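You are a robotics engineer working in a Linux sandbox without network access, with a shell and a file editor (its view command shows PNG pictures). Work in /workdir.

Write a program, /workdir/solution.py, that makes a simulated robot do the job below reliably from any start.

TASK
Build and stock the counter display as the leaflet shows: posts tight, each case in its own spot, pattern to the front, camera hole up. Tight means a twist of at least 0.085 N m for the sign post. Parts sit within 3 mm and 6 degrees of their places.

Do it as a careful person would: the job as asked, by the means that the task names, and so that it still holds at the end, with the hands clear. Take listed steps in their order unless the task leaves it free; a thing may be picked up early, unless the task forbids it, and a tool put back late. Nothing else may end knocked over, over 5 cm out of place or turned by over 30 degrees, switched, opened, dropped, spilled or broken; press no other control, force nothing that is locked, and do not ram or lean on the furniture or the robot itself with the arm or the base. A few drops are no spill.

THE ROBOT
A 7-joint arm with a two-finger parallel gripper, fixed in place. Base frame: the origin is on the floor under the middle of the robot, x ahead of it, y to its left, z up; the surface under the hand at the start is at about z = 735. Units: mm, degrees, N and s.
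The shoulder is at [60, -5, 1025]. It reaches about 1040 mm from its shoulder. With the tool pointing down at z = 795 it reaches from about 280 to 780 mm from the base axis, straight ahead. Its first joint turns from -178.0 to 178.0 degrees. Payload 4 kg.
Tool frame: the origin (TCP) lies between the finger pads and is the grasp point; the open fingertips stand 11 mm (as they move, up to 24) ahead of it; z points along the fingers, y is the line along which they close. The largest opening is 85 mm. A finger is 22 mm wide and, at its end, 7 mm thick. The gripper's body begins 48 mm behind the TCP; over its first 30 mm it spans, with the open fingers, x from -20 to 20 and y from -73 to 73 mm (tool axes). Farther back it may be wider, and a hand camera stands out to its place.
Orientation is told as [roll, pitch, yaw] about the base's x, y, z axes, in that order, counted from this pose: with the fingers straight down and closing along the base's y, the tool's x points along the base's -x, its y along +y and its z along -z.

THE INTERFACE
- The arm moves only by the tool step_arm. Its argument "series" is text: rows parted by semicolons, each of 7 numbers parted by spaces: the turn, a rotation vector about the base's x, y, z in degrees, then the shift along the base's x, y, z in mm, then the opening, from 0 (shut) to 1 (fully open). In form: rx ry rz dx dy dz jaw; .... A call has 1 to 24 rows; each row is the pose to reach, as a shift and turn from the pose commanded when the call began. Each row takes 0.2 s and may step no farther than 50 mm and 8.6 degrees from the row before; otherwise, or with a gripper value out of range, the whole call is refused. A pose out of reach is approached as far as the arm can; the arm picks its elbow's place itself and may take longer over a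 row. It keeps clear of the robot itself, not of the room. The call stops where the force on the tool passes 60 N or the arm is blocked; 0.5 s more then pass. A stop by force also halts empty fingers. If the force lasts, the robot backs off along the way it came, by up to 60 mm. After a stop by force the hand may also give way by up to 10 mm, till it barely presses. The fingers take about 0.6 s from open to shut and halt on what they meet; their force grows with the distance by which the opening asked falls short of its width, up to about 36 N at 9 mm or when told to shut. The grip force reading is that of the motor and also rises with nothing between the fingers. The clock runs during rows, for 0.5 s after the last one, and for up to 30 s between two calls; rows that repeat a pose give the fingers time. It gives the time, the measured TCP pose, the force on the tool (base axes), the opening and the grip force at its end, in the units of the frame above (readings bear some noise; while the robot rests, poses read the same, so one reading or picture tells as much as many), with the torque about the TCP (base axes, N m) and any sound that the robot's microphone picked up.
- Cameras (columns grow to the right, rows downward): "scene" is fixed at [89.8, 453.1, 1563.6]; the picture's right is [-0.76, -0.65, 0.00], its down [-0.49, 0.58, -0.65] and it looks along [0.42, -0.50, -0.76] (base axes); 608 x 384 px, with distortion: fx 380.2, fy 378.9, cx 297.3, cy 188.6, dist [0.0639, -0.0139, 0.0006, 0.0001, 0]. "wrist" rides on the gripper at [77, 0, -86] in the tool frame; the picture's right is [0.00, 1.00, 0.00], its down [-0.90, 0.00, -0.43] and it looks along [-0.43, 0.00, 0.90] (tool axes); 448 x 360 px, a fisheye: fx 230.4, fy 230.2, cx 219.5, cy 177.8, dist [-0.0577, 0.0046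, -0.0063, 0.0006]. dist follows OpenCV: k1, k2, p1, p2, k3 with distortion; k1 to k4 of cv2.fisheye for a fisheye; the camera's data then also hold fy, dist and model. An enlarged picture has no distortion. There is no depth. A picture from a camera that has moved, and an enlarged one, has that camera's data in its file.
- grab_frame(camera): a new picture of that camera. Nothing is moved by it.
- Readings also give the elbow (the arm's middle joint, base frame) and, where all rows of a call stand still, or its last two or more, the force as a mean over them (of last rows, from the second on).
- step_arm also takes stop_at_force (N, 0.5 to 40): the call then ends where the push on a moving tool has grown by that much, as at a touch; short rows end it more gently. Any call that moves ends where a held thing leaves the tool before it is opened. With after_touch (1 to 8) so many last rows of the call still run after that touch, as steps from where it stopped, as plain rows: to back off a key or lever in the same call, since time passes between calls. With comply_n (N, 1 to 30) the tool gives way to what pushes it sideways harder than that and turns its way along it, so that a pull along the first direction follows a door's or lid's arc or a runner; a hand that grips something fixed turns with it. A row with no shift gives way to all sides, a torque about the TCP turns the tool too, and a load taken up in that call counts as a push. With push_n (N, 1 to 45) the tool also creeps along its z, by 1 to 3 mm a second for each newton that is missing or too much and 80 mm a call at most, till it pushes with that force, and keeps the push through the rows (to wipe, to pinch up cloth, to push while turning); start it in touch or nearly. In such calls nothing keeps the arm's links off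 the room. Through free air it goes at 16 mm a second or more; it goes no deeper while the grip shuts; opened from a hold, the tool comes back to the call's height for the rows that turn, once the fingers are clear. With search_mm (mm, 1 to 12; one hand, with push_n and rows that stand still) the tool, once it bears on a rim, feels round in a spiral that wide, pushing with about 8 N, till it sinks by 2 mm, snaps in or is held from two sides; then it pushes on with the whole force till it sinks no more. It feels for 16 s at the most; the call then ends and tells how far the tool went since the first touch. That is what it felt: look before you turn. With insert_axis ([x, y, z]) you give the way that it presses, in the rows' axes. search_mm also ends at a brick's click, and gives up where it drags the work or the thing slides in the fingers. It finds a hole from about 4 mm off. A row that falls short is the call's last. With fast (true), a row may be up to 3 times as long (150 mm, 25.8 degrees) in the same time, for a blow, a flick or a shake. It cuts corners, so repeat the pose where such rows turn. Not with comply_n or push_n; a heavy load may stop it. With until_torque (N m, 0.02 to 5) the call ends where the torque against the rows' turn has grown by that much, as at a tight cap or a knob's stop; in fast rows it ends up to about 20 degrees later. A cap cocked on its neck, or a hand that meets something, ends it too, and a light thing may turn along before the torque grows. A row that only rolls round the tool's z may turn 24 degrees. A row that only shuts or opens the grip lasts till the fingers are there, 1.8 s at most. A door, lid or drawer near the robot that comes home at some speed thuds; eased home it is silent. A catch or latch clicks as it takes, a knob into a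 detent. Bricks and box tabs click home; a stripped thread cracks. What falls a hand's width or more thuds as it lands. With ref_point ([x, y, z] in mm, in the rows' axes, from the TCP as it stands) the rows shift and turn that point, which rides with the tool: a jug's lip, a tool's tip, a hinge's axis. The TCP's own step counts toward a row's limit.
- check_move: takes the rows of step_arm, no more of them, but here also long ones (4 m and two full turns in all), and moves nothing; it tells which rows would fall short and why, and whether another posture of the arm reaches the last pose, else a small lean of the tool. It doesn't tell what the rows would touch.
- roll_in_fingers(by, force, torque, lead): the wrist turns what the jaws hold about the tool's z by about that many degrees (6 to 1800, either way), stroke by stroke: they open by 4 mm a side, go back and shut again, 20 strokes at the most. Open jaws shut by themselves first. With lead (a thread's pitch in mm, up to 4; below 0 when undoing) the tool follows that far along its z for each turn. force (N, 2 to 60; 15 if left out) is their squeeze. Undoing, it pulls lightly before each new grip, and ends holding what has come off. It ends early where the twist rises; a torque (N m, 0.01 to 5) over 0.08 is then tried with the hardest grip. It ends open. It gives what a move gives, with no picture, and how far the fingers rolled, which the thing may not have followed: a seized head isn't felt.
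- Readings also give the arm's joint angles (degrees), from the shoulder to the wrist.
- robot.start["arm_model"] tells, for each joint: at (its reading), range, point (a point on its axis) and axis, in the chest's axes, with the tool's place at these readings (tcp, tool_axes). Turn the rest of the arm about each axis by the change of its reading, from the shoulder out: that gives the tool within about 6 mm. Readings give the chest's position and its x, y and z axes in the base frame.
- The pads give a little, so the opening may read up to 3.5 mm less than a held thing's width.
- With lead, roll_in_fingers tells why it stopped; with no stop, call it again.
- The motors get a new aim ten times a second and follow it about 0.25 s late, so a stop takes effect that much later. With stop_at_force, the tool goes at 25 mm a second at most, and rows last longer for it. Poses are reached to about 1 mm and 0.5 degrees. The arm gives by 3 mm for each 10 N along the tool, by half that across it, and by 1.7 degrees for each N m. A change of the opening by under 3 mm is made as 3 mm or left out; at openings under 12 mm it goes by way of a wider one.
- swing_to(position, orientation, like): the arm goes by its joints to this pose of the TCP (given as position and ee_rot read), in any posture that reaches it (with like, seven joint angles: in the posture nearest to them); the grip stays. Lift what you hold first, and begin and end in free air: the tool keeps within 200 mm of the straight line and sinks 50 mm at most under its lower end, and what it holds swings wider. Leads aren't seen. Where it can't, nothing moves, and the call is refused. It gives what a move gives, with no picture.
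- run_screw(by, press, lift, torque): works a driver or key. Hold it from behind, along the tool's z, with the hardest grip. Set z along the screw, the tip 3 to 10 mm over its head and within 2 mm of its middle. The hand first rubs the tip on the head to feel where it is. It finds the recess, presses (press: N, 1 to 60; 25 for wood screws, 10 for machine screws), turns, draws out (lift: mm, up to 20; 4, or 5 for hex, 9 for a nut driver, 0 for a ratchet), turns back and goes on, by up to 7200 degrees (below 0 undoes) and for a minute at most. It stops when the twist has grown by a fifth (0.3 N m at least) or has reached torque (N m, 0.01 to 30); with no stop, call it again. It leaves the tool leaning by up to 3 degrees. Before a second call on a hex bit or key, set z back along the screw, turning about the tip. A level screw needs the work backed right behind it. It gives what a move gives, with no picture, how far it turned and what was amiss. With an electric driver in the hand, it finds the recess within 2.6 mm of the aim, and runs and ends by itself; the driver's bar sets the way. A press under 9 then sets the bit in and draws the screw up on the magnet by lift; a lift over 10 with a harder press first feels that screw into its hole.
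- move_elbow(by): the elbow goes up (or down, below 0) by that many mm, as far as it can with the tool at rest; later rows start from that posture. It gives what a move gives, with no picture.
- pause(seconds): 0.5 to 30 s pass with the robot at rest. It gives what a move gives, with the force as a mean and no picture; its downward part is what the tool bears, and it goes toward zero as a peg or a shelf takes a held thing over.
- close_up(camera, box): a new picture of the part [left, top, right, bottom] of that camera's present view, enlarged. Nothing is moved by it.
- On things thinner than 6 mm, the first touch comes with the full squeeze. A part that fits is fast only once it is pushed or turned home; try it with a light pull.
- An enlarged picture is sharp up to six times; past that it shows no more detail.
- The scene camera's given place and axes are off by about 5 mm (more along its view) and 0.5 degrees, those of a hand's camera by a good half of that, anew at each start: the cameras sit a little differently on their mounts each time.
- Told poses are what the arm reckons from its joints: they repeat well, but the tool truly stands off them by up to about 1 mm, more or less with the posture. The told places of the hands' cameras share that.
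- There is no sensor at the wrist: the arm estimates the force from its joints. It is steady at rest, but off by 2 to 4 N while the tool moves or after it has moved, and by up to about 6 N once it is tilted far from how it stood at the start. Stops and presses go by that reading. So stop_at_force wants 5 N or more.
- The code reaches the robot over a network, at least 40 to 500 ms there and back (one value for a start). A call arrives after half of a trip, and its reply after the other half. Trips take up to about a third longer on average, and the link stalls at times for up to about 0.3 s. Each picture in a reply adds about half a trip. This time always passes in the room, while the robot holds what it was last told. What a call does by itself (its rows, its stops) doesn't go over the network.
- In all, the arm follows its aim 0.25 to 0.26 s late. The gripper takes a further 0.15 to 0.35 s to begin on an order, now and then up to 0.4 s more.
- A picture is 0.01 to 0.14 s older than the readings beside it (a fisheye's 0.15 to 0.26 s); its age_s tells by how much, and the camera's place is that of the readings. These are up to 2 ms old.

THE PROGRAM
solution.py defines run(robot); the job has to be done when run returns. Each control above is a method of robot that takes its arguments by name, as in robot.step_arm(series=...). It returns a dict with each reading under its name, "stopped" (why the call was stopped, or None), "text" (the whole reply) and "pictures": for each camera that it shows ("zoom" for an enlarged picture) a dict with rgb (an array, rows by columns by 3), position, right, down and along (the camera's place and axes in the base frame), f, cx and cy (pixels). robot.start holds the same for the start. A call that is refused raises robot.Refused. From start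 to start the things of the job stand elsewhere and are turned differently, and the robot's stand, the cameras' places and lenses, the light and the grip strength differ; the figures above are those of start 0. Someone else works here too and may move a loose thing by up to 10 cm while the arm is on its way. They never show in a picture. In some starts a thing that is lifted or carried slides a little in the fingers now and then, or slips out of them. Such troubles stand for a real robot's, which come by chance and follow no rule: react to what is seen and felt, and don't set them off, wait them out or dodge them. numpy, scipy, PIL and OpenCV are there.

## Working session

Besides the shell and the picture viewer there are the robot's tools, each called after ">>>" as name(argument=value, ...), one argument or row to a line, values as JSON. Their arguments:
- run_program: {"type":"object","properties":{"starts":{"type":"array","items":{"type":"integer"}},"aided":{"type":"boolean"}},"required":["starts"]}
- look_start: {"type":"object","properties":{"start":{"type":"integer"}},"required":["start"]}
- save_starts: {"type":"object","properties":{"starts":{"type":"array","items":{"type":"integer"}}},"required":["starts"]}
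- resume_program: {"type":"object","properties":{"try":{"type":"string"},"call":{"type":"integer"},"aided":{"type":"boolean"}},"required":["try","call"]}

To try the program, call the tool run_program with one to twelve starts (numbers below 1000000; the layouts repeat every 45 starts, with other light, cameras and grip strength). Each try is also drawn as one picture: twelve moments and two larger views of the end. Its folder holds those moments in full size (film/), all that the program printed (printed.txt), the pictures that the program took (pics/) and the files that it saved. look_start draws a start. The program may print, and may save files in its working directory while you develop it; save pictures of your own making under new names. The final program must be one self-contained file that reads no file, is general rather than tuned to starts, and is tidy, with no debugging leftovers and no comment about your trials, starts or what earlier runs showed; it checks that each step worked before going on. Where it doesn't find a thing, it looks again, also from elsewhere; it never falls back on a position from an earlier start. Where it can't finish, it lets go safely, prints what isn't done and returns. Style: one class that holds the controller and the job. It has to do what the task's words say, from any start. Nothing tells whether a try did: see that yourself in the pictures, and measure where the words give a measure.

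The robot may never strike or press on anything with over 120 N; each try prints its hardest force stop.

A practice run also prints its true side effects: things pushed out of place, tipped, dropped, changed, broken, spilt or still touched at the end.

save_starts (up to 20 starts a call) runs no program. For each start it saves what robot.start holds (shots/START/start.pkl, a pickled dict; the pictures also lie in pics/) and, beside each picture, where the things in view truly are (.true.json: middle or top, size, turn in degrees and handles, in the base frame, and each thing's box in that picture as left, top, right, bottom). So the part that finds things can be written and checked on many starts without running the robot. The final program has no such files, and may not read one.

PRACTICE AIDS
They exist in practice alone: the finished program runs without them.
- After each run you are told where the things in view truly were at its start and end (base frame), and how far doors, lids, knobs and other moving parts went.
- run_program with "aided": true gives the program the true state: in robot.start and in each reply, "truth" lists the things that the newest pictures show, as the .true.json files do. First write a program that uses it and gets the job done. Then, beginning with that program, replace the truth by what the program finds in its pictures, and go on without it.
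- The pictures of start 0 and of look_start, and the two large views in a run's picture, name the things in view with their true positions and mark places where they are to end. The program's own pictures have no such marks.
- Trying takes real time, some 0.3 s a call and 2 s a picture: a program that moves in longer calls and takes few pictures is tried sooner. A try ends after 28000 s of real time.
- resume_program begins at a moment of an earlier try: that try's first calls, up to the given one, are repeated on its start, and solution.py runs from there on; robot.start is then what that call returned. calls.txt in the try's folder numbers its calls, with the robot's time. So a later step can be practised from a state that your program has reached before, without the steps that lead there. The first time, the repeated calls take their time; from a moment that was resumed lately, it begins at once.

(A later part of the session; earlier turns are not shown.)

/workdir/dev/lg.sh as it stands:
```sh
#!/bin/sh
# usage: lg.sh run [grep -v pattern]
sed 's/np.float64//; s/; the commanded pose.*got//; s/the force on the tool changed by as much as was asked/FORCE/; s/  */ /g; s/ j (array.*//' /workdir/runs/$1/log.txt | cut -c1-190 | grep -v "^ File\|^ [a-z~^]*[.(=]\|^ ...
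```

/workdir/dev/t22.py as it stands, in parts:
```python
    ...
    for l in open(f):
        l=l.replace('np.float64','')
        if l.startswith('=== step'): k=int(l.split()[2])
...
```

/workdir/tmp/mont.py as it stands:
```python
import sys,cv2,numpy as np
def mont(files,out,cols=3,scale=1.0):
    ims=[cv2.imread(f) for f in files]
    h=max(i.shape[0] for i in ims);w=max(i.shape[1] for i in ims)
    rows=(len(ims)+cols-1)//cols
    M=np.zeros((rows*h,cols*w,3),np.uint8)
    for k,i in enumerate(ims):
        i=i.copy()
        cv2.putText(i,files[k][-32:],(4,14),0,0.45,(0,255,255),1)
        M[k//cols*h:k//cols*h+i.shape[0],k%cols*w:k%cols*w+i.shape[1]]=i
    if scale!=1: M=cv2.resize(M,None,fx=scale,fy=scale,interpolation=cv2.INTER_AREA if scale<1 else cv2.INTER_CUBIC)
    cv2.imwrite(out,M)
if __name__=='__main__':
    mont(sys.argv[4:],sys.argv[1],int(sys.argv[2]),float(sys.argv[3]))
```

>>> run_program(
  starts=[6,1,10,12],
)

```text
start 6: the program ran to its end; ended at 1110 s after 382 calls; force stops 0; side effects: none; picture: runs/030_start6/film.png
truly, at the start (base frame, mm): display plinth middle [471.0, 358.0, 756.0], turned -45.0 degrees; white riser middle [614.0, -3.0, 774.0], turned 142.0 degrees; white riser middle [543.0, 57.0, 774.0], turned -10.0 degrees; display shelf middle [362.0, 248.0, 749.0], turned -45.0 degrees; header sign middle [730.0, 115.0, 782.0], turned 45.0 degrees; yellow price card middle [595.0, 142.0, 770.0], turned -45.0 degrees; red offer card middle [631.0, 178.0, 770.0], turned -45.0 degrees; purple case holder middle [181.0, 406.0, 754.0], turned -45.0 degrees; teal wave phone case middle [189.0, 606.0, 822.0], turned -45.0 degrees; purple case holder middle [216.0, 441.0, 754.0], turned -45.0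 degrees; orange dotted phone case middle [83.0, 499.0, 822.0], turned -45.0 degrees; purple case holder middle [251.0, 477.0, 754.0], turned -45.0 degrees; yellow star phone case middle [224.0, 641.0, 822.0], turned -45.0 degrees; purple case holder middle [286.0, 512.0, 754.0], turned -45.0 degrees; white heart phone case middle [118.0, 535.0, 822.0], turned -45.0 degrees; purple case holder middle [584.0, 460.0, 752.0], turned -140.0 degrees
truly, at the end (base frame, mm): display plinth middle [472.0, 359.0, 756.0], turned -44.0 degrees; white riser middle [599.0, 274.0, 792.0], turned -44.0 degrees; white riser middle [384.0, 484.0, 792.0], turned 136.0 degrees; display shelf middle [304.0, 295.0, 759.0], turned 140.0 degrees; header sign middle [730.0, 115.0, 782.0], turned 45.0 degrees; yellow price card middle [597.0, 144.0, 770.0], turned -45.0 degrees; red offer card middle [631.0, 178.0, 770.0], turned -45.0 degrees; purple case holder middle [181.0, 406.0, 754.0], turned -45.0 degrees; teal wave phone case middle [189.0, 606.0, 822.0], turned -45.0 degrees; purple case holder middle [216.0, 441.0, 754.0], turned -45.0 degrees; orange dotted phone case middle [83.0, 499.0, 822.0], turned -45.0 degrees; purple case holder middle [251.0, 477.0, 754.0], turned -45.0 degrees; yellow star phone case middle [224.0, 641.0, 822.0], turned -45.0 degrees; purple case holder middle [286.0, 512.0, 754.0], turned -45.0 degrees; white heart phone case middle [118.0, 535.0, 822.0], turned -45.0 degrees; purple case holder middle [584.0, 460.0, 752.0], turned -140.0 degrees
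{3: (3, 0.3817424101193425), 4: (2, 0.32965937996796724), 5: (2, 0.5229363975020875)}
1 post [84] caught 11 [97] caught 10 [109] caught 10 [121] caught 9
3 riser [189] DROP riser: the part slipped out
3 riser [199] found [230. -88.  25.] up [ 0.94 -0.01 -0.35]
3 riser [215] cost 165 parks
4 shelf [288] DROP shelf: the part slipped out
4 shelf [298] found [  -1. -153.   -8.] up [ 0. -0. -1.]
4 shelf [322] cost 668 parks shelf: the part cannot be gripped where it lies
4 shelf shelf: the part cannot be gripped where it lies
4 shelf shelf: the part cannot be gripped where it lies
4 shelf shelf: the part cannot be gripped where it lies
4 shelf shelf: the part cannot be gripped where it lies
4 shelf shelf: the part cannot be gripped where it lies
not done: [4, 5, 6, 7] calls 382

start 1: the program ran to its end; ended at 739 s after 264 calls; force stops 0; side effects: none; picture: runs/030_start1/film.png
truly, at the start (base frame, mm): display plinth middle [371.0, 379.0, 756.0], turned -45.0 degrees; white riser middle [510.0, 52.0, 774.0], turned -52.0 degrees; white riser middle [397.0, 69.0, 774.0], turned 0.0 degrees; display shelf middle [260.0, 270.0, 749.0], turned -45.0 degrees; header sign middle [627.0, 133.0, 782.0], turned 45.0 degrees; yellow price card middle [493.0, 162.0, 770.0], turned -45.0 degrees; red offer card middle [529.0, 197.0, 770.0], turned -45.0 degrees; purple case holder middle [90.0, 425.0, 754.0], turned 125.0 degrees; teal wave phone case middle [92.0, 630.0, 822.0], turned -45.0 degrees; purple case holder middle [117.0, 465.0, 754.0], turned -45.0 degrees; orange dotted phone case middle [-15.0, 525.0, 822.0], turned -45.0 degrees; purple case holder middle [153.0, 501.0, 754.0], turned -45.0 degrees; yellow star phone case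 middle [128.0, 665.0, 822.0], turned -45.0 degrees; purple case holder middle [188.0, 536.0, 754.0], turned -45.0 degrees; white heart phone case middle [21.0, 560.0, 822.0], turned -45.0 degrees; purple case holder middle [224.0, 571.0, 754.0], turned -45.0 degrees
truly, at the end (base frame, mm): display plinth middle [372.0, 380.0, 756.0], turned -45.0 degrees; white riser middle [498.0, 295.0, 792.0], turned 135.0 degrees; white riser middle [238.0, 340.0, 757.0], turned 45.0 degrees; display shelf middle [260.0, 270.0, 749.0], turned -45.0 degrees; header sign middle [627.0, 133.0, 782.0], turned 45.0 degrees; yellow price card middle [493.0, 162.0, 770.0], turned -45.0 degrees; red offer card middle [529.0, 197.0, 770.0], turned -45.0 degrees; purple case holder middle [90.0, 425.0, 754.0], turned 125.0 degrees; teal wave phone case middle [92.0, 630.0, 822.0], turned -45.0 degrees; purple case holder middle [117.0, 465.0, 754.0], turned -45.0 degrees; orange dotted phone case middle [-15.0, 525.0, 822.0], turned -45.0 degrees; purple case holder middle [153.0, 501.0, 754.0], turned -45.0 degrees; yellow star phone case middle [128.0, 665.0, 822.0], turned -45.0 degrees; purple case holder middle [188.0, 536.0, 754.0], turned -45.0 degrees; white heart phone case middle [21.0, 560.0, 822.0], turned -45.0 degrees; purple case holder middle [224.0, 571.0, 754.0], turned -45.0 degrees
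{2: (3, 0.8936861381414807), 4: (2, 0.6232023779057227), 6: (3, 0.659767178313406)}
2 riser [117] DROP riser: the part slipped out
2 riser [128] found [ -33. -123.   -1.] up [ 0.31  0.95 -0.01]
2 riser [139] cost 376 parks [145] caught 7 riser: the fingers met something
2 riser [154] cost 376 parks [159] caught 7 riser: the fingers met something
2 riser [168] cost 380 parks [174] caught 7 riser: the fingers met something
2 riser [183] cost 373 parks [188] caught 7 riser: the fingers met something
2 riser [197] cost 361 parks [203] caught 7 riser: the fingers met something
2 riser [212] cost 377 parks [217] caught 7 riser: the fingers met something
not done: [2, 4, 5, 6, 7] calls 264

start 10: the program ran to its end; ended at 1243 s after 463 calls; force stops 0; side effects: none; picture: runs/030_start10/film.png
truly, at the start (base frame, mm): display plinth middle [474.0, 339.0, 756.0], turned -45.0 degrees; white riser middle [600.0, 16.0, 774.0], turned 8.0 degrees; white riser middle [559.0, 81.0, 774.0], turned 8.0 degrees; display shelf middle [364.0, 230.0, 749.0], turned -45.0 degrees; header sign middle [732.0, 95.0, 782.0], turned 45.0 degrees; yellow price card middle [598.0, 124.0, 770.0], turned -45.0 degrees; red offer card middle [633.0, 159.0, 770.0], turned -45.0 degrees; purple case holder middle [184.0, 389.0, 754.0], turned -45.0 degrees; teal wave phone case middle [193.0, 589.0, 822.0], turned -45.0 degrees; purple case holder middle [219.0, 424.0, 754.0], turned -45.0 degrees; orange dotted phone case middle [87.0, 483.0, 822.0], turned -45.0 degrees; purple case holder middle [255.0, 460.0, 754.0], turned -45.0 degrees; yellow star phone case middle [228.0, 624.0, 822.0], turned -45.0 degrees; purple case holder middle [284.0, 520.0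, 754.0], turned -81.0 degrees; white heart phone case middle [122.0, 518.0, 822.0], turned -45.0 degrees; purple case holder middle [588.0, 509.0, 748.0], turned 37.0 degrees
truly, at the end (base frame, mm): display plinth middle [475.0, 341.0, 756.0], turned -45.0 degrees; white riser middle [601.0, 254.0, 792.0], turned -45.0 degrees; white riser middle [389.0, 467.0, 792.0], turned 135.0 degrees; display shelf middle [375.0, 243.0, 760.0], turned 20.0 degrees; header sign middle [732.0, 95.0, 782.0], turned 45.0 degrees; yellow price card middle [598.0, 124.0, 770.0], turned -45.0 degrees; red offer card middle [633.0, 159.0, 770.0], turned -45.0 degrees; purple case holder middle [184.0, 389.0, 754.0], turned -45.0 degrees; teal wave phone case middle [193.0, 589.0, 822.0], turned -45.0 degrees; purple case holder middle [219.0, 424.0, 754.0], turned -45.0 degrees; orange dotted phone case middle [87.0, 483.0, 822.0], turned -45.0 degrees; purple case holder middle [255.0, 460.0, 754.0], turned -45.0 degrees; yellow star phone case middle [228.0, 624.0, 822.0], turned -45.0 degrees; purple case holder middle [284.0, 520.0, 754.0], turned -81.0 degrees; white heart phone case middle [122.0, 518.0, 822.0], turned -45.0 degrees; purple case holder middle [588.0, 509.0, 748.0], turned 37.0 degrees
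{3: (2, 0.5383340704550461), 4: (2, 0.6466052394477578), 7: (2, 0.36544227450276884)}
2 riser [129] caught 6
3 riser [163] DROP riser: the part slipped out
3 riser [174] found [ 281. -133.   43.] up [ 0.01  0.01 -1.  ]
3 riser [189] cost 162 parks [244] caught 7 [248] slid [ 0.3 -0.2  7.1 -0.2  2.2  0. ] [258] caught 4 [268] caught 7 [272] slid [ 5.   0.   0.1 -0.2 11.   0.1] [275] slid [ -2.2  -0.   -0.1  -0.2 -10.6   0.1] [278] slid [ 3.7 -0.2  0.4  0.  10.7 -0.1] [281] slid [ -4.5  -0.   -0.9  -0.4 -13.5   0.1] riser: the part would not line up
3 riser [285] slid [ 4.  -0.   1.2  0.1 14.  -0. ] [294] caught 3 riser: the part does not sit right
3 riser [310] found [153.  41.  68.] up [-0. -0. -1.]
3 riser [326] cost 162 parks
4 shelf [399] DROP shelf: the part slipped out
4 shelf [409] found [   3. -134.    3.] up [-0.12  0.05 -0.99]
4 shelf shelf: the part cannot be gripped where it lies
4 shelf shelf: the part cannot be gripped where it lies
4 shelf shelf: the part cannot be gripped where it lies
4 shelf shelf: the part cannot be gripped where it lies
4 shelf shelf: the part cannot be gripped where it lies
4 shelf shelf: the part cannot be gripped where it lies
not done: [4, 5, 6, 7] calls 463

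start 12: the program ran to its end; ended at 846 s after 295 calls; force stops 0; side effects: none; picture: runs/030_start12/film.png
truly, at the start (base frame, mm): display plinth middle [332.0, 410.0, 756.0], turned -45.0 degrees; white riser middle [268.0, 172.0, 774.0], turned -150.0 degrees; white riser middle [451.0, 35.0, 774.0], turned 73.0 degrees; display shelf middle [223.0, 301.0, 749.0], turned -45.0 degrees; header sign middle [590.0, 166.0, 782.0], turned 45.0 degrees; yellow price card middle [456.0, 194.0, 770.0], turned -45.0 degrees; red offer card middle [491.0, 230.0, 770.0], turned -45.0 degrees; purple case holder middle [42.0, 460.0, 754.0], turned -45.0 degrees; teal wave phone case middle [51.0, 660.0, 822.0], turned -45.0 degrees; purple case holder middle [78.0, 495.0, 754.0], turned -45.0 degrees; orange dotted phone case middle [-55.0, 553.0, 822.0], turned -45.0 degrees; purple case holder middle [113.0, 530.0, 754.0], turned -45.0 degrees; yellow star phone case middle [87.0, 695.0, 822.0], turned -45.0 degrees; purple case holder middle [148.0, 566.0, 754.0], turned -45.0 degrees; white heart phone case middle [-19.0, 589.0, 822.0], turned -45.0 degrees; purple case holder middle [192.0, 644.0, 754.0], turned -171.0 degrees
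truly, at the end (base frame, mm): display plinth middle [333.0, 411.0, 756.0], turned -45.0 degrees; white riser middle [247.0, 537.0, 792.0], turned 135.0 degrees; white riser middle [357.0, 210.0, 758.0], turned -159.0 degrees; display shelf middle [223.0, 301.0, 749.0], turned -45.0 degrees; header sign middle [590.0, 166.0, 782.0], turned 45.0 degrees; yellow price card middle [456.0, 194.0, 770.0], turned -45.0 degrees; red offer card middle [491.0, 230.0, 770.0], turned -45.0 degrees; purple case holder middle [42.0, 460.0, 754.0], turned -45.0 degrees; teal wave phone case middle [51.0, 660.0, 822.0], turned -45.0 degrees; purple case holder middle [78.0, 495.0, 754.0], turned -45.0 degrees; orange dotted phone case middle [-55.0, 553.0, 822.0], turned -45.0 degrees; purple case holder middle [113.0, 530.0, 754.0], turned -45.0 degrees; yellow star phone case middle [87.0, 695.0, 822.0], turned -45.0 degrees; purple case holder middle [148.0, 566.0, 754.0], turned -45.0 degrees; white heart phone case middle [-19.0, 589.0, 822.0], turned -45.0 degrees; purple case holder middle [192.0, 644.0, 754.0], turned -171.0 degrees
{3: (2, 0.8784085511159534), 4: (3, 0.7375832555342787), 5: (2, 0.3338709859930576)}
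2 riser [123] slid [ -0.7   0.6 -12.8   0.8   1.2   0.1]
3 riser [155] DROP riser: the part slipped out
3 riser [165] found [ 259. -129.   43.] up [-0.   -0.01 -1.  ]
3 riser [181] cost 162 parks [195] caught 3 [213] LEFT riser: the part slipped out
3 riser [222] found [ 258. -172.   -8.] up [-0.01  1.   -0.01]
3 riser [248] LEFT riser: the part slipped out
3 riser [257] found [ 191. -137.   -0.] up [ 0.36  0.93 -0.01]
3 riser riser: the part cannot be gripped where it lies
3 riser riser: the part cannot be gripped where it lies
3 riser riser: the part cannot be gripped where it lies
3 riser riser: the part cannot be gripped where it lies
not done: [3, 4, 5, 6, 7] calls 295
```

```bash
cd /workdir; last(){ ls runs/$1/ov/$2_*$3*.jpg | tail -${4:-1}; }; python tmp/mont.py tmp/m.png 3 0.48 $(last 030_start6 298 shelf) $(last 030_start10 409 shelf) $(last 030_start1 128 riser) $(last 030_start10 174 riser) $(last 030_start12 165 riser) $(last 030_start12 257 riser); dev/lg.sh 030_start6 | grep -A14 "\[84\] step" | head -40
```

```text
 [84] step_arm stopped: stopped in row 11: FORCE [578.3, 346.3, 995.9] [0.5, 0.3, 1.5]
 NOTE caught 11
 sank, left 10.8 F [0.5, 0.3, 1.5]
 [87] fit#109 post 0.80 d=[-0.79 -0.01 0.9 0.01 -0.06 -0. ] -> [578.37 349.2 787.01 0. 0.38 31. ]
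 [88] fit#110 plinth 0.80 d=[ 0.12 -0.07 0.3 0. 0. 0.04] -> [469.75 358.59 758.82 0. 0. -44.25]
 lined up post end [ 0. 0. 0.4 0. 0. 75. ] grip [ -4.18 -1.91 226.98 5.88 -10.3 -149.95] [23.9, 38.5, -14.6, 59.5, 3.9, 72.5, 25.6]
 [90] fit#111 post 0.81 d=[-0.19 -0.05 0.11 0.01 -0.03 -0.01] -> [580.37 350.89 777.3 0.21 -0.23 30.45]
 [91] fit#112 plinth 0.74 d=[-0.32 -0.17 0.34 0. 0. -0.03] -> [469.4 358.68 758.87 0. 0. -44.28]
 [97] step_arm stopped: stopped in row 13: FORCE [577.3, 347.6, 996.1] [-1.0, 1.0, -0.4]
 NOTE caught 10
 sank, left 9.7 F [-1.0, 1.0, -0.4]
 [100] fit#113 post 0.65 d=[ 0.17 0.16 -0.06 0.09 0.01 0.04] -> [577.9 351.71 788.58 0.49 0.33 30.43]
 [101] fit#114 plinth 0.76 d=[0.11 0.02 0.23 0. 0. 0.01] -> [469.49 358.62 758.76 0. 0. -44.26]
 lined up post end [ 0. 0. 0.4 0. 0. 75. ] grip [ -4.2 -1.78 226.8 6.2 -10.88 -149.94] [23.7, 38.3, -14.6, 59.8, 3.6, 72.2, 25.2]
 [103] fit#115 post 0.84 d=[ 0.25 0.09 -0.14 0.01 0.01 0.01] -> [579.45 349.44 777.29 0.06 -0.07 30.93]
```

View /workdir/tmp/m.png

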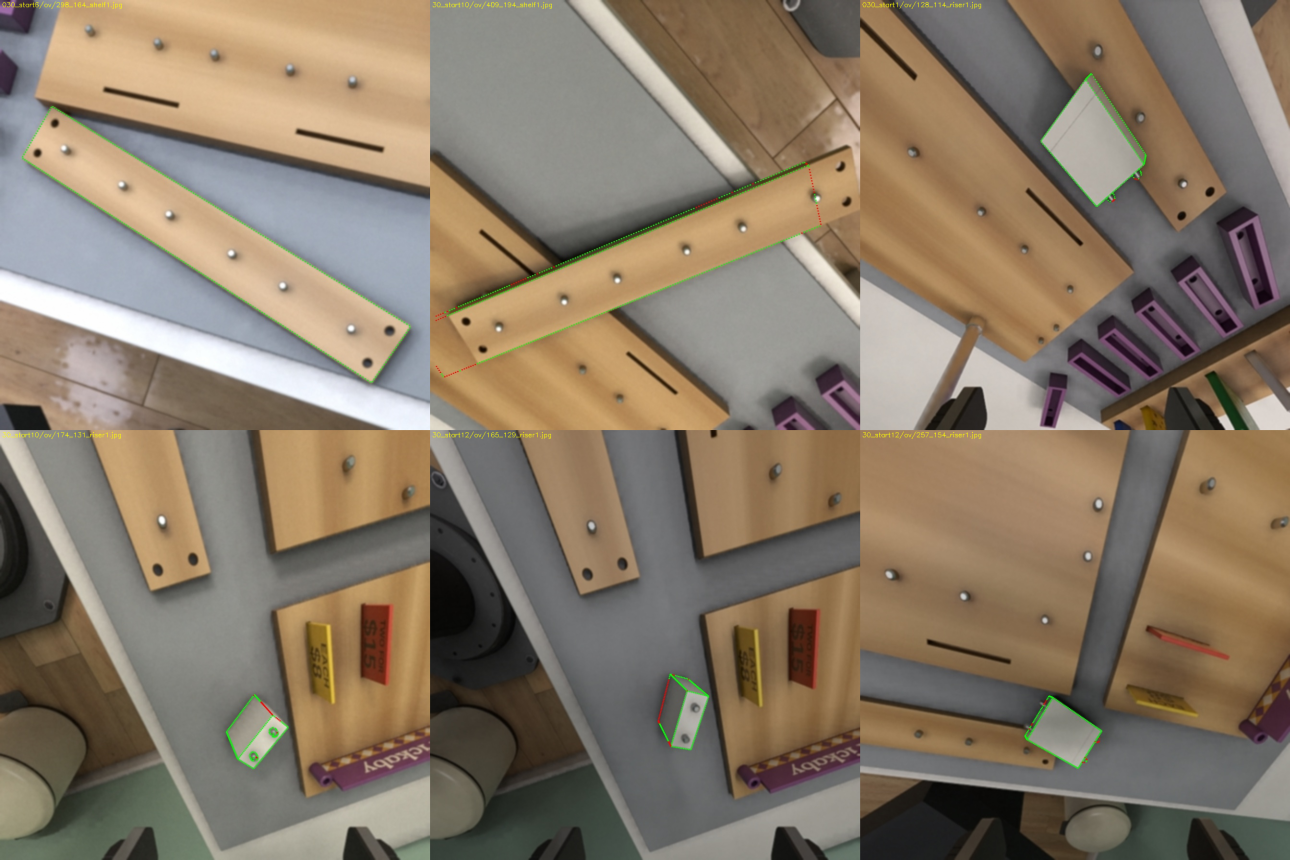

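```bash
cd /workdir; dev/lg.sh 030_start12 "plinth\|holder\|shelf" | sed -n '/\[17[0-9]\]/,/\[250\]/p' | cut -c1-170 | head -48; grep -n "^19[4-9]\|^21[0-3]\|^24[5-8]" runs/030_start12/moves.txt | cut -c1-210
```

```text
 [171] fit#133 post 0.76 d=[ 0.49 -1.64 0. 0.01 0.01 0.01] -> [443.13 399.9 757.66 0.02 0.01 -45.29]
 [171] fit#134 post 0.84 d=[ 0.25 -1.57 -0.06 0.05 0.09 0. ] -> [443.02 400.12 757.6 0.08 0.07 -45.3 ]
=== step 0 post None check
 [174] fit#136 post 0.84 d=[ 1.23 -0.89 0.01 0.01 0.01 -0.01] -> [323.77 520.51 757.63 0.01 0.01 -45.2 ]
=== step 3 riser white install
 [181] fit#137 riser 0.96 d=[ 0.11 -0.65 1.37 -0.35 0.09 -0.01] -> [ 422.97 135.04 799.66 -110.64 -141.96 -0.12]
 take riser white hold [ 28.94 -0. -5.94 0. 135. -180. ] cost 162.7 parks tool [415.9 163.1 805.63 -43.57 -11.02 104.12]
 NOTE cost 162 parks
 sank, left 0.3 F [-1.2, -1.6, 1.8]
 taken width 18.0 force [-0.1, -1.2, -0.6] [66.3, 47.9, 23.7, 100.2, 22.6, 62.0, -137.1]
 [195] step_arm stopped: stopped in row 17: FORCE [376.4, 168.9, 795.0] [-0.2, -1.2, 0.3]
 NOTE caught 3
 sank, left 3.2 F [-0.2, -1.2, 0.3]
 let go at [ 209.29 -140.37 7.99 -126.95 -0.1 -127.52] F [-0.2, -1.2, 0.3]
 [205] fit#138 riser 0.85 d=[-1.91 -1.26 2.32 0.02 -0.13 0.13] -> [383.55 163.5 763.7 100.66 -41.91 100.97]
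 take riser white hold [ 17.26 0. 65.04 0. 45. 180. ] cost 9.7 tool [429.42 117.45 781.09 31.85 31.62 -45.02]
 sank, left 0.5 F [1.4, 1.7, 1.0]
 taken width 18.0 force [1.8, 0.4, 0.3] [-14.4, 54.2, -17.4, 89.7, -16.9, 71.6, 145.0]
 [213] step_arm stopped: stopped in row 7: the held thing left the tool; the commanded pose is now the measured one [419.5, 147.9, 824.2] [1.3, 1.0, 0.8]
riser: the part slipped out
=== step 3 riser white track_down
 [222] fit#139 riser 0.91 d=[-0.01 -0.01 -0.03 0.14 0.04 -0.04] -> [ 392.99 107.2 749.87 29.84 -110.88 -110.52]
 [222] fit#140 riser 0.91 d=[-0.01 -0.01 -0.03 0.14 0.04 -0.04] -> [ 392.99 107.2 749.87 29.84 -110.88 -110.52]
 [222] fit#141 riser 0.91 d=[ 0. -0.01 -0. 0.02 0. -0.01] -> [ 392.99 107.2 749.87 29.85 -110.89 -110.51]
 [222] fit#142 riser 0.90 d=[ 0. 0.01 -0.02 -0.05 -0.01 -0.01] -> [393. 107.2 749.88 -87.97 -23.69 23. ]
 NOTE found [ 258. -172. -8.] up [-0.01 1. -0.01]
=== step 2 riser white check
 [226] fit#144 riser 0.96 d=[-0.22 -0.24 0.03 0. -0. -0.06] -> [247.99 536.29 758.25 0. -0. 44.5 ]
=== step 1 post None check
 [229] fit#146 post 0.80 d=[ 0.4 -1.68 0.01 0.01 0.01 0.02] -> [443.09 400.05 757.73 0.02 0.01 -45.26]
 [229] fit#147 post 0.81 d=[ 0.23 -1.58 -0.09 0.06 0.07 0. ] -> [443.03 400.24 757.64 0.08 0.04 -45.28]
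=== step 0 post None check
 [232] fit#149 post 0.82 d=[ 1.1 -0.98 0. 0. 0.01 -0.03] -> [323.64 520.28 757.69 0.01 0. -45.26]
=== step 3 riser white install
 [239] fit#150 riser 0.95 d=[ 1.23 -0.35 0.44 -0.15 -0.06 0.38] -> [ 391.72 106.96 749.51 29.36 -110.73 -110.45]
 take riser white hold [ 0. 15.91 63.22 -45. 0. -90. ] cost 16.7 tool [360.37 161.91 765.26 -39.22 -22.36 119.71]
 sank, left -0.8 F [-0.7, -2.2, 1.4]
 taken width 45.9 force [0.0, -2.3, -0.9] [73.5, 47.7, 17.4, 116.1, 35.4, 47.9, -150.3]
 [248] step_arm stopped: stopped in row 7: the held thing left the tool; the commanded pose is now the measured one [392.9, 236.3, 866.9] [0.3, -0.4, -0.3]
riser: the part slipped out
=== step 3 riser white track_down
 [257] fit#151 riser 0.85 d=[ 0.01 0.02 -0. -0.01 0. 0.09] -> [ 369.74 179.29 757.51 -0.04 -110.31 -102.3 ]
 [257] fit#152 riser 0.86 d=[ 0.01 0.01 0. -0. -0. 0.07] -> [ 369.74 179.29 757.51 -0.04 -110.31 -102.3 ]
 [257] fit#153 riser 0.80 d=[-0.01 -0.04 -0.04 -0.11 -0.06 0.02] -> [ 348.1 235.37 757.39 -45.75 118.63 -127.34]
 [257] fit#154 riser 0.85 d=[ 0. 0.01 0. 0.01 -0.02 -0.05] -> [ 348.09 235.32 757.3 45.81 -118.5 127.51]
 NOTE found [ 191. -137. -0.] up [ 0.36 0.93 -0.01]
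=== step 2 riser white check
 [262] fit#156 riser 0.95 d=[-0. 0.1 0.01 0. -0. 0.04] -> [247.9 536.13 758.34 0. -0. 44.55]
194:194 step_arm 643.0 [377.0, 168.7, 814.7] [-0.1, -45.2, -45.1] [-0.9, -2.3, 0.3] 18.0 [51.1, 43.9, -16.8, 122.5, 65.7, 61.4, 12.0] 0.000 0.000 0.000 -0.700 -0.011 -0.407 0.071 8
195:195 step_arm 647.1 [376.4, 168.9, 795.0] [0.0, -45.2, -45.1] [-0.2, -1.2, 0.3] 18.0 [51.0, 47.1, -17.0, 122.5, 68.2, 60.8, 8.4] 0.000 0.000 0.000 0.200 -0.011 -22.907 0.071 17
196:196 step_arm 648.6 [376.4, 168.9, 795.0] [-0.1, -45.2, -45.1] [-0.3, -1.4, -0.2] 24.9 [51.0, 47.1, -17.0, 122.5, 68.2, 60.8, 8.4] 0.000 0.000 0.000 0.000 0.000 0.000 0.294 2
197:197 step_arm 651.3 [376.5, 168.8, 817.0] [0.0, -45.2, -45.2] [-1.0, -1.4, 0.0] 24.9 [50.3, 43.7, -18.1, 122.5, 65.7, 62.3, 11.9] -0.000 -0.000 0.000 0.000 0.000 22.000 0.294 10
198:198 step_arm 653.2 [376.4, 169.1, 841.8] [0.0, -45.2, -45.2] [-0.5, -2.0, -1.1] 24.9 [49.5, 40.0, -19.2, 122.2, 63.1, 64.1, 15.9] 0.000 -0.000 -0.000 0.000 0.000 25.000 0.294 6
199:199 step_arm 655.3 [376.3, 169.0, 841.7] [-0.1, -45.2, -45.2] [-0.4, -2.0, -1.1] 85.2 [49.5, 40.0, -19.2, 122.2, 63.1, 64.1, 15.9] 0.000 0.000 0.000 0.000 0.000 0.000 1.000 2
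210:210 step_arm 675.2 [429.6, 117.4, 781.6] [-0.1, 44.7, -45.1] [1.4, 1.7, 1.0] 30.9 [-14.0, 57.5, -16.7, 89.6, -16.8, 68.8, 146.5] 0.000 0.000 0.000 -0.176 0.155 -25.506 0.365 10
211:211 step_arm 676.7 [429.6, 117.4, 781.7] [-0.1, 44.7, -45.1] [1.4, 1.4, 0.9] 18.0 [-14.0, 57.5, -16.7, 89.5, -16.7, 68.9, 146.5] 0.000 0.000 0.000 0.000 0.000 0.000 0.071 2
212:212 step_arm 680.0 [429.6, 117.6, 811.8] [0.0, 44.7, -45.1] [1.8, 0.4, 0.3] 18.0 [-14.4, 54.2, -17.4, 89.7, -16.9, 71.6, 145.0] 0.000 0.000 0.000 0.000 0.000 30.000 0.071 13
213:213 step_arm 681.9 [419.5, 147.9, 824.2] [-17.4, 37.0, -79.4] [1.3, 1.0, 0.8] 5.1 [-8.4, 46.8, -11.1, 98.7, -25.9, 63.7, 122.9] -26.023 20.965 -55.580 -22.772 72.118 29.510 0.071 16
245:245 step_arm 753.8 [360.4, 162.3, 764.5] [0.0, 45.2, 119.7] [-0.7, -2.2, 1.4] 59.1 [73.4, 52.1, 17.2, 115.6, 36.0, 44.7, -152.8] 0.000 0.000 0.000 0.272 -0.091 -26.743 0.694 10
246:246 step_arm 755.2 [360.3, 162.4, 764.7] [0.0, 45.1, 119.7] [-0.8, -1.6, 1.5] 45.9 [73.5, 52.1, 17.2, 115.6, 36.0, 44.6, -152.9] 0.000 0.000 0.000 0.000 0.000 0.000 0.400 2
247:247 step_arm 758.5 [360.3, 161.9, 794.2] [0.0, 45.1, 119.7] [0.0, -2.3, -0.9] 45.9 [73.5, 47.7, 17.4, 116.1, 35.4, 47.9, -150.3] 0.000 0.000 0.000 0.000 0.000 30.000 0.400 13
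248:248 step_arm 760.5 [392.9, 236.3, 866.9] [5.6, 13.3, 126.0] [0.3, -0.4, -0.3] 34.5 [44.8, 31.1, 0.5, 103.0, 14.8, 54.5, -108.5] 34.484 29.514 4.813 45.804 102.927 100.167 0.400 12
```

```bash
cd /workdir/runs; for d in 0*; do f=$d/log.txt; [ -f $f ] || f=$d/printed.txt; n=$(grep -c "taken width" $f); e=$(grep -h "left the tool\|NOTE slid\|=== step\|NOTE DROP" $f | grep -v "^[a-z]*:" | sed 's/np.float64//; s/; the comm.*//; s/step_arm stopped: stopped in//; s/  */ /g; s/the held thing//' | awk '/=== step/{k=$3" "$4; c=0; next} {if(c++<2) printf "| %s %s ", k, $0}'); echo "$d picks $n $e" | cut -c1-330; done | awk '$3>0'
```

```text
011_start0 picks 1 
014_start0 picks 1 
016_start0 picks 1 
019_start0 picks 1 | 0 post  [43] row 13:  left the tool | 0 post RuntimeError: the way was stopped: stopped in row 13:  left the tool 
021_start14 picks 5 
022_start14 picks 1 
023_start1 picks 18 
023_start14 picks 20 
024_start1 picks 6 
025_start1 picks 21 | 3 riser  NOTE slid [ 0.3 -1. -4.2 0.2 -0.4 0.1] | 5 holder  NOTE slid [-1.9 0.9 5.6 0.1 0.7 0. ] | 6 holder  [219] row 4:  left the tool 
025_start2 picks 2 
025_start3 picks 18 | 7 holder  NOTE slid [-0.7 -0.6 -2.9 0.1 -1. -0.1] 
025_start4 picks 17 | 7 holder  NOTE slid [-2.2 0.2 2.7 0.1 0.8 0.2] 
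026_start1 picks 13 | 5 holder  NOTE slid [-1.3 0.7 5.5 0.3 1.4 -0. ] | 7 holder  NOTE slid [-2.1 0.5 4.1 -0.2 0. -0.1] | 8 holder  NOTE slid [-1.5 0.7 6.3 0.2 1.7 0. ] 
026_start2 picks 21 | 3 riser  NOTE slid [ 0.1 0. -4. -0.2 0. -0. ] | 4 shelf  [168] row 10:  left the tool | 4 shelf  [218] row 6:  left the tool | 14 case  NOTE slid [-4.9 0.2 -3.4 -0. 1.4 0.7] | 16 case  NOTE slid [-1.2 -0.1 -4.2 0.6 -3.2 0.1] 
026_start3 picks 20 | 7 holder  NOTE slid [-2.2 0.6 5.5 0.2 1.8 -0. ] | 8 holder  NOTE slid [-1. 0.7 4.2 0.4 2.6 -0.1] | 10 holder  NOTE slid [-0.9 0.8 3.9 0.2 2.4 0.2] | 15 case  NOTE slid [-0.2 0.2 3.6 0. -0. -0.6] 
026_start4 picks 12 | 7 holder  NOTE slid [-3. 0.4 3.8 0.1 1.2 -0.1] | 11 sign  NOTE slid [-0.1 0.1 -5.1 0.1 0. 0.1] 
027_start2 picks 2 
027_start3 picks 2 |   NOTE slid [ 3.9 0.3 -20.1 -2.8 -25.8 -1.4] 
028_start1 picks 1 
028_start2 picks 18 | 11 sign  NOTE slid [ 0.3 0.1 -8.4 -0. 0. -0.1] 
028_start3 picks 20 
028_start4 picks 20 | 10 holder  [385] row 7:  left the tool | 10 holder  [409] row 9:  left the tool 
029_start11 picks 20 
029_start15 picks 14 | 13 case  NOTE slid [ 0.2 -0. -11.6 -0.2 6.2 -0.1] | 13 case  NOTE slid [-1.6 0.2 10.2 0.1 -5.6 -0.1] 
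029_start2 picks 14 | 2 riser  NOTE slid [ 0.3 -0.4 -4.8 0.2 -0. 0.1] | 14 case  NOTE slid [ 0.7 -0.3 -10. 0.1 -3.5 0.6] 
029_start5 picks 20 | 1 post  NOTE slid [ 3.2 2.1 -24.9 -6.4 0.4 0. ] | 1 post  NOTE slid [-4.4 0.6 -4.4 -1.1 8.1 0. ] 
029_start6 picks 18 | 15 case  NOTE slid [-2.7 0.1 1.7 -0.5 0. -0.8] 
029_start7 picks 20 | 12 case  NOTE slid [ 1.5 0.4 -1.6 -0.5 4.9 -1. ] 
029_start8 picks 20 
029_start9 picks 17 | 16 case  NOTE slid [ 0.3 -0.3 -0.4 0.8 -5. 0.6] 
030_start1 picks 4 | 2 riser  NOTE DROP 
030_start10 picks 9 | 3 riser  NOTE DROP | 3 riser  NOTE slid [ 0.3 -0.2 7.1 -0.2 2.2 0. ] | 3 riser  NOTE slid [ 5. 0. 0.1 -0.2 11. 0.1] | 3 riser  NOTE slid [ 4. -0. 1.2 0.1 14. -0. ] | 4 shelf  NOTE DROP 
030_start12 picks 7 | 2 riser  NOTE slid [ -0.7 0.6 -12.8 0.8 1.2 0.1] | 3 riser  NOTE DROP | 3 riser  [213] row 7:  left the tool | 3 riser  [248] row 7:  left the tool 
030_start6 picks 8 | 3 riser  NOTE DROP | 4 shelf  NOTE DROP grep: 002_start1/printed.txt: No such file or directory
grep: 002_start1/printed.txt: No such file or directory
```

```bash
cd /workdir; python tmp/mont.py tmp/m.png 2 0.7 runs/030_start6/ov/090_111_post0.jpg runs/030_start6/ov/103_115_post0.jpg;  dev/lg.sh 030_start6 | grep  "fit#1[012][0-9] post\|sank\|let go" | sed -n '5,26p'; grep "^8[2-5] \|^9[5-7] " runs/030_start6/moves.txt | cut -c1-200
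```

```text
 [64] fit#104 post 0.73 d=[-0.7 -1.36 -0.06 0.12 0.15 -0. ] -> [713.7 214.16 756.4 0.17 0.09 -44.78]
 sank, left 0.3 F [1.9, -0.1, 0.8]
 [74] fit#105 post 0.83 d=[-0.05 0.21 0.25 0.01 -0.01 0.02] -> [581.28 348.9 787.94 0.02 0.14 30.5 ]
 [77] fit#107 post 0.82 d=[ 0.01 0.23 0.08 0.05 -0.02 0.04] -> [581.19 350.3 776.48 -0.09 -0.24 30.89]
 sank, left 10.8 F [0.5, 0.3, 1.5]
 [87] fit#109 post 0.80 d=[-0.79 -0.01 0.9 0.01 -0.06 -0. ] -> [578.37 349.2 787.01 0. 0.38 31. ]
 [90] fit#111 post 0.81 d=[-0.19 -0.05 0.11 0.01 -0.03 -0.01] -> [580.37 350.89 777.3 0.21 -0.23 30.45]
 sank, left 9.7 F [-1.0, 1.0, -0.4]
 [100] fit#113 post 0.65 d=[ 0.17 0.16 -0.06 0.09 0.01 0.04] -> [577.9 351.71 788.58 0.49 0.33 30.43]
 [103] fit#115 post 0.84 d=[ 0.25 0.09 -0.14 0.01 0.01 0.01] -> [579.45 349.44 777.29 0.06 -0.07 30.93]
 sank, left 10.0 F [1.0, -0.4, 0.4]
 [112] fit#117 post 0.76 d=[-0.28 -0.21 0.91 -0. -0.05 -0.03] -> [578.77 350.45 788.35 0.37 0.31 31.06]
 [115] fit#119 post 0.81 d=[-0.19 -0.04 0.15 -0.01 -0.02 -0.01] -> [580.4 349.49 776.34 -0.29 -0.03 30.52]
 sank, left 8.9 F [1.2, 1.8, 2.1]
 [124] fit#121 post 0.81 d=[-0.67 0.04 1.41 0.04 -0.06 0.01] -> [579.62 347.98 787.41 -0.38 0.11 30.62]
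 [127] fit#123 post 0.80 d=[-0.05 -0.03 -0.67 0. -0.01 -0.01] -> [581.59 349.57 777.27 0.04 -0.03 30.57]
 sank, left 0.5 F [3.5, 1.7, 0.3]
 let go at [86.23 71.28 0.95 0.19 0.04 75.38] F [3.5, 1.7, 0.3]
 [143] fit#126 post 0.84 d=[-1.27 -0.09 0.18 0.01 -0.03 -0. ] -> [581.01 351.17 758.44 0. -0.03 -44.21]
 sank, left -0.6 F [-0.5, 1.0, 1.8]
 sank, left 0.1 F [-0.1, -0.8, 2.8]
 let go at [-150.36 28.19 0.49 0.08 -0.12 -89.97] F [-0.1, -0.8, 2.8]
82 step_arm 302.4 [578.1, 346.5, 1001.5] [-0.1, 11.7, -119.5] [0.1, 0.4, 0.4] 13.9 [23.9, 38.8, -14.4, 61.3, 4.0, 70.3, 25.1] 0.000 0.000 0.000 -0.626 0.069 0.051 0.024 8
83 step_arm 304.9 [578.0, 346.1, 1001.1] [-0.1, 11.7, -119.5] [0.0, -1.7, 0.7] 13.9 [23.8, 38.8, -14.4, 61.5, 4.0, 70.2, 25.2] 0.000 0.000 0.000 -0.147 -0.560 -0.257 0.024 8
84 step_arm 307.9 [578.3, 346.3, 995.9] [-0.2, 11.7, -119.6] [0.5, 0.3, 1.5] 13.9 [23.7, 39.0, -14.4, 62.0, 4.0, 69.4, 25.2] 0.000 0.000 0.000 -0.048 -0.159 -15.957 0.024 15
85 step_arm 310.0 [577.0, 345.2, 1003.3] [0.4, 11.8, -118.9] [0.3, 2.4, -0.7] 13.9 [23.8, 38.3, -14.5, 62.0, 4.2, 69.9, 25.5] -0.040 -0.273 0.317 -1.068 -0.402 7.334 0.024 6
95 step_arm 324.8 [577.3, 347.4, 1003.0] [0.2, 11.8, -119.1] [1.4, 1.0, 0.5] 13.9 [24.0, 38.6, -14.4, 61.6, 4.2, 70.0, 25.2] 0.000 0.000 0.000 0.312 0.737 0.496 0.024 8
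96 step_arm 327.3 [577.0, 347.0, 1002.6] [0.2, 11.8, -119.1] [0.2, 0.3, 0.9] 13.9 [24.0, 38.5, -14.4, 61.7, 4.2, 69.9, 25.2] 0.000 0.000 0.000 -0.188 -0.363 -0.504 0.024 8
97 step_arm 330.7 [577.3, 347.6, 996.1] [0.2, 11.8, -119.1] [-1.0, 1.0, -0.4] 13.9 [24.0, 38.7, -14.4, 62.6, 4.2, 68.8, 25.2] 0.000 0.000 0.000 0.111 0.037 -16.204 0.024 15
```

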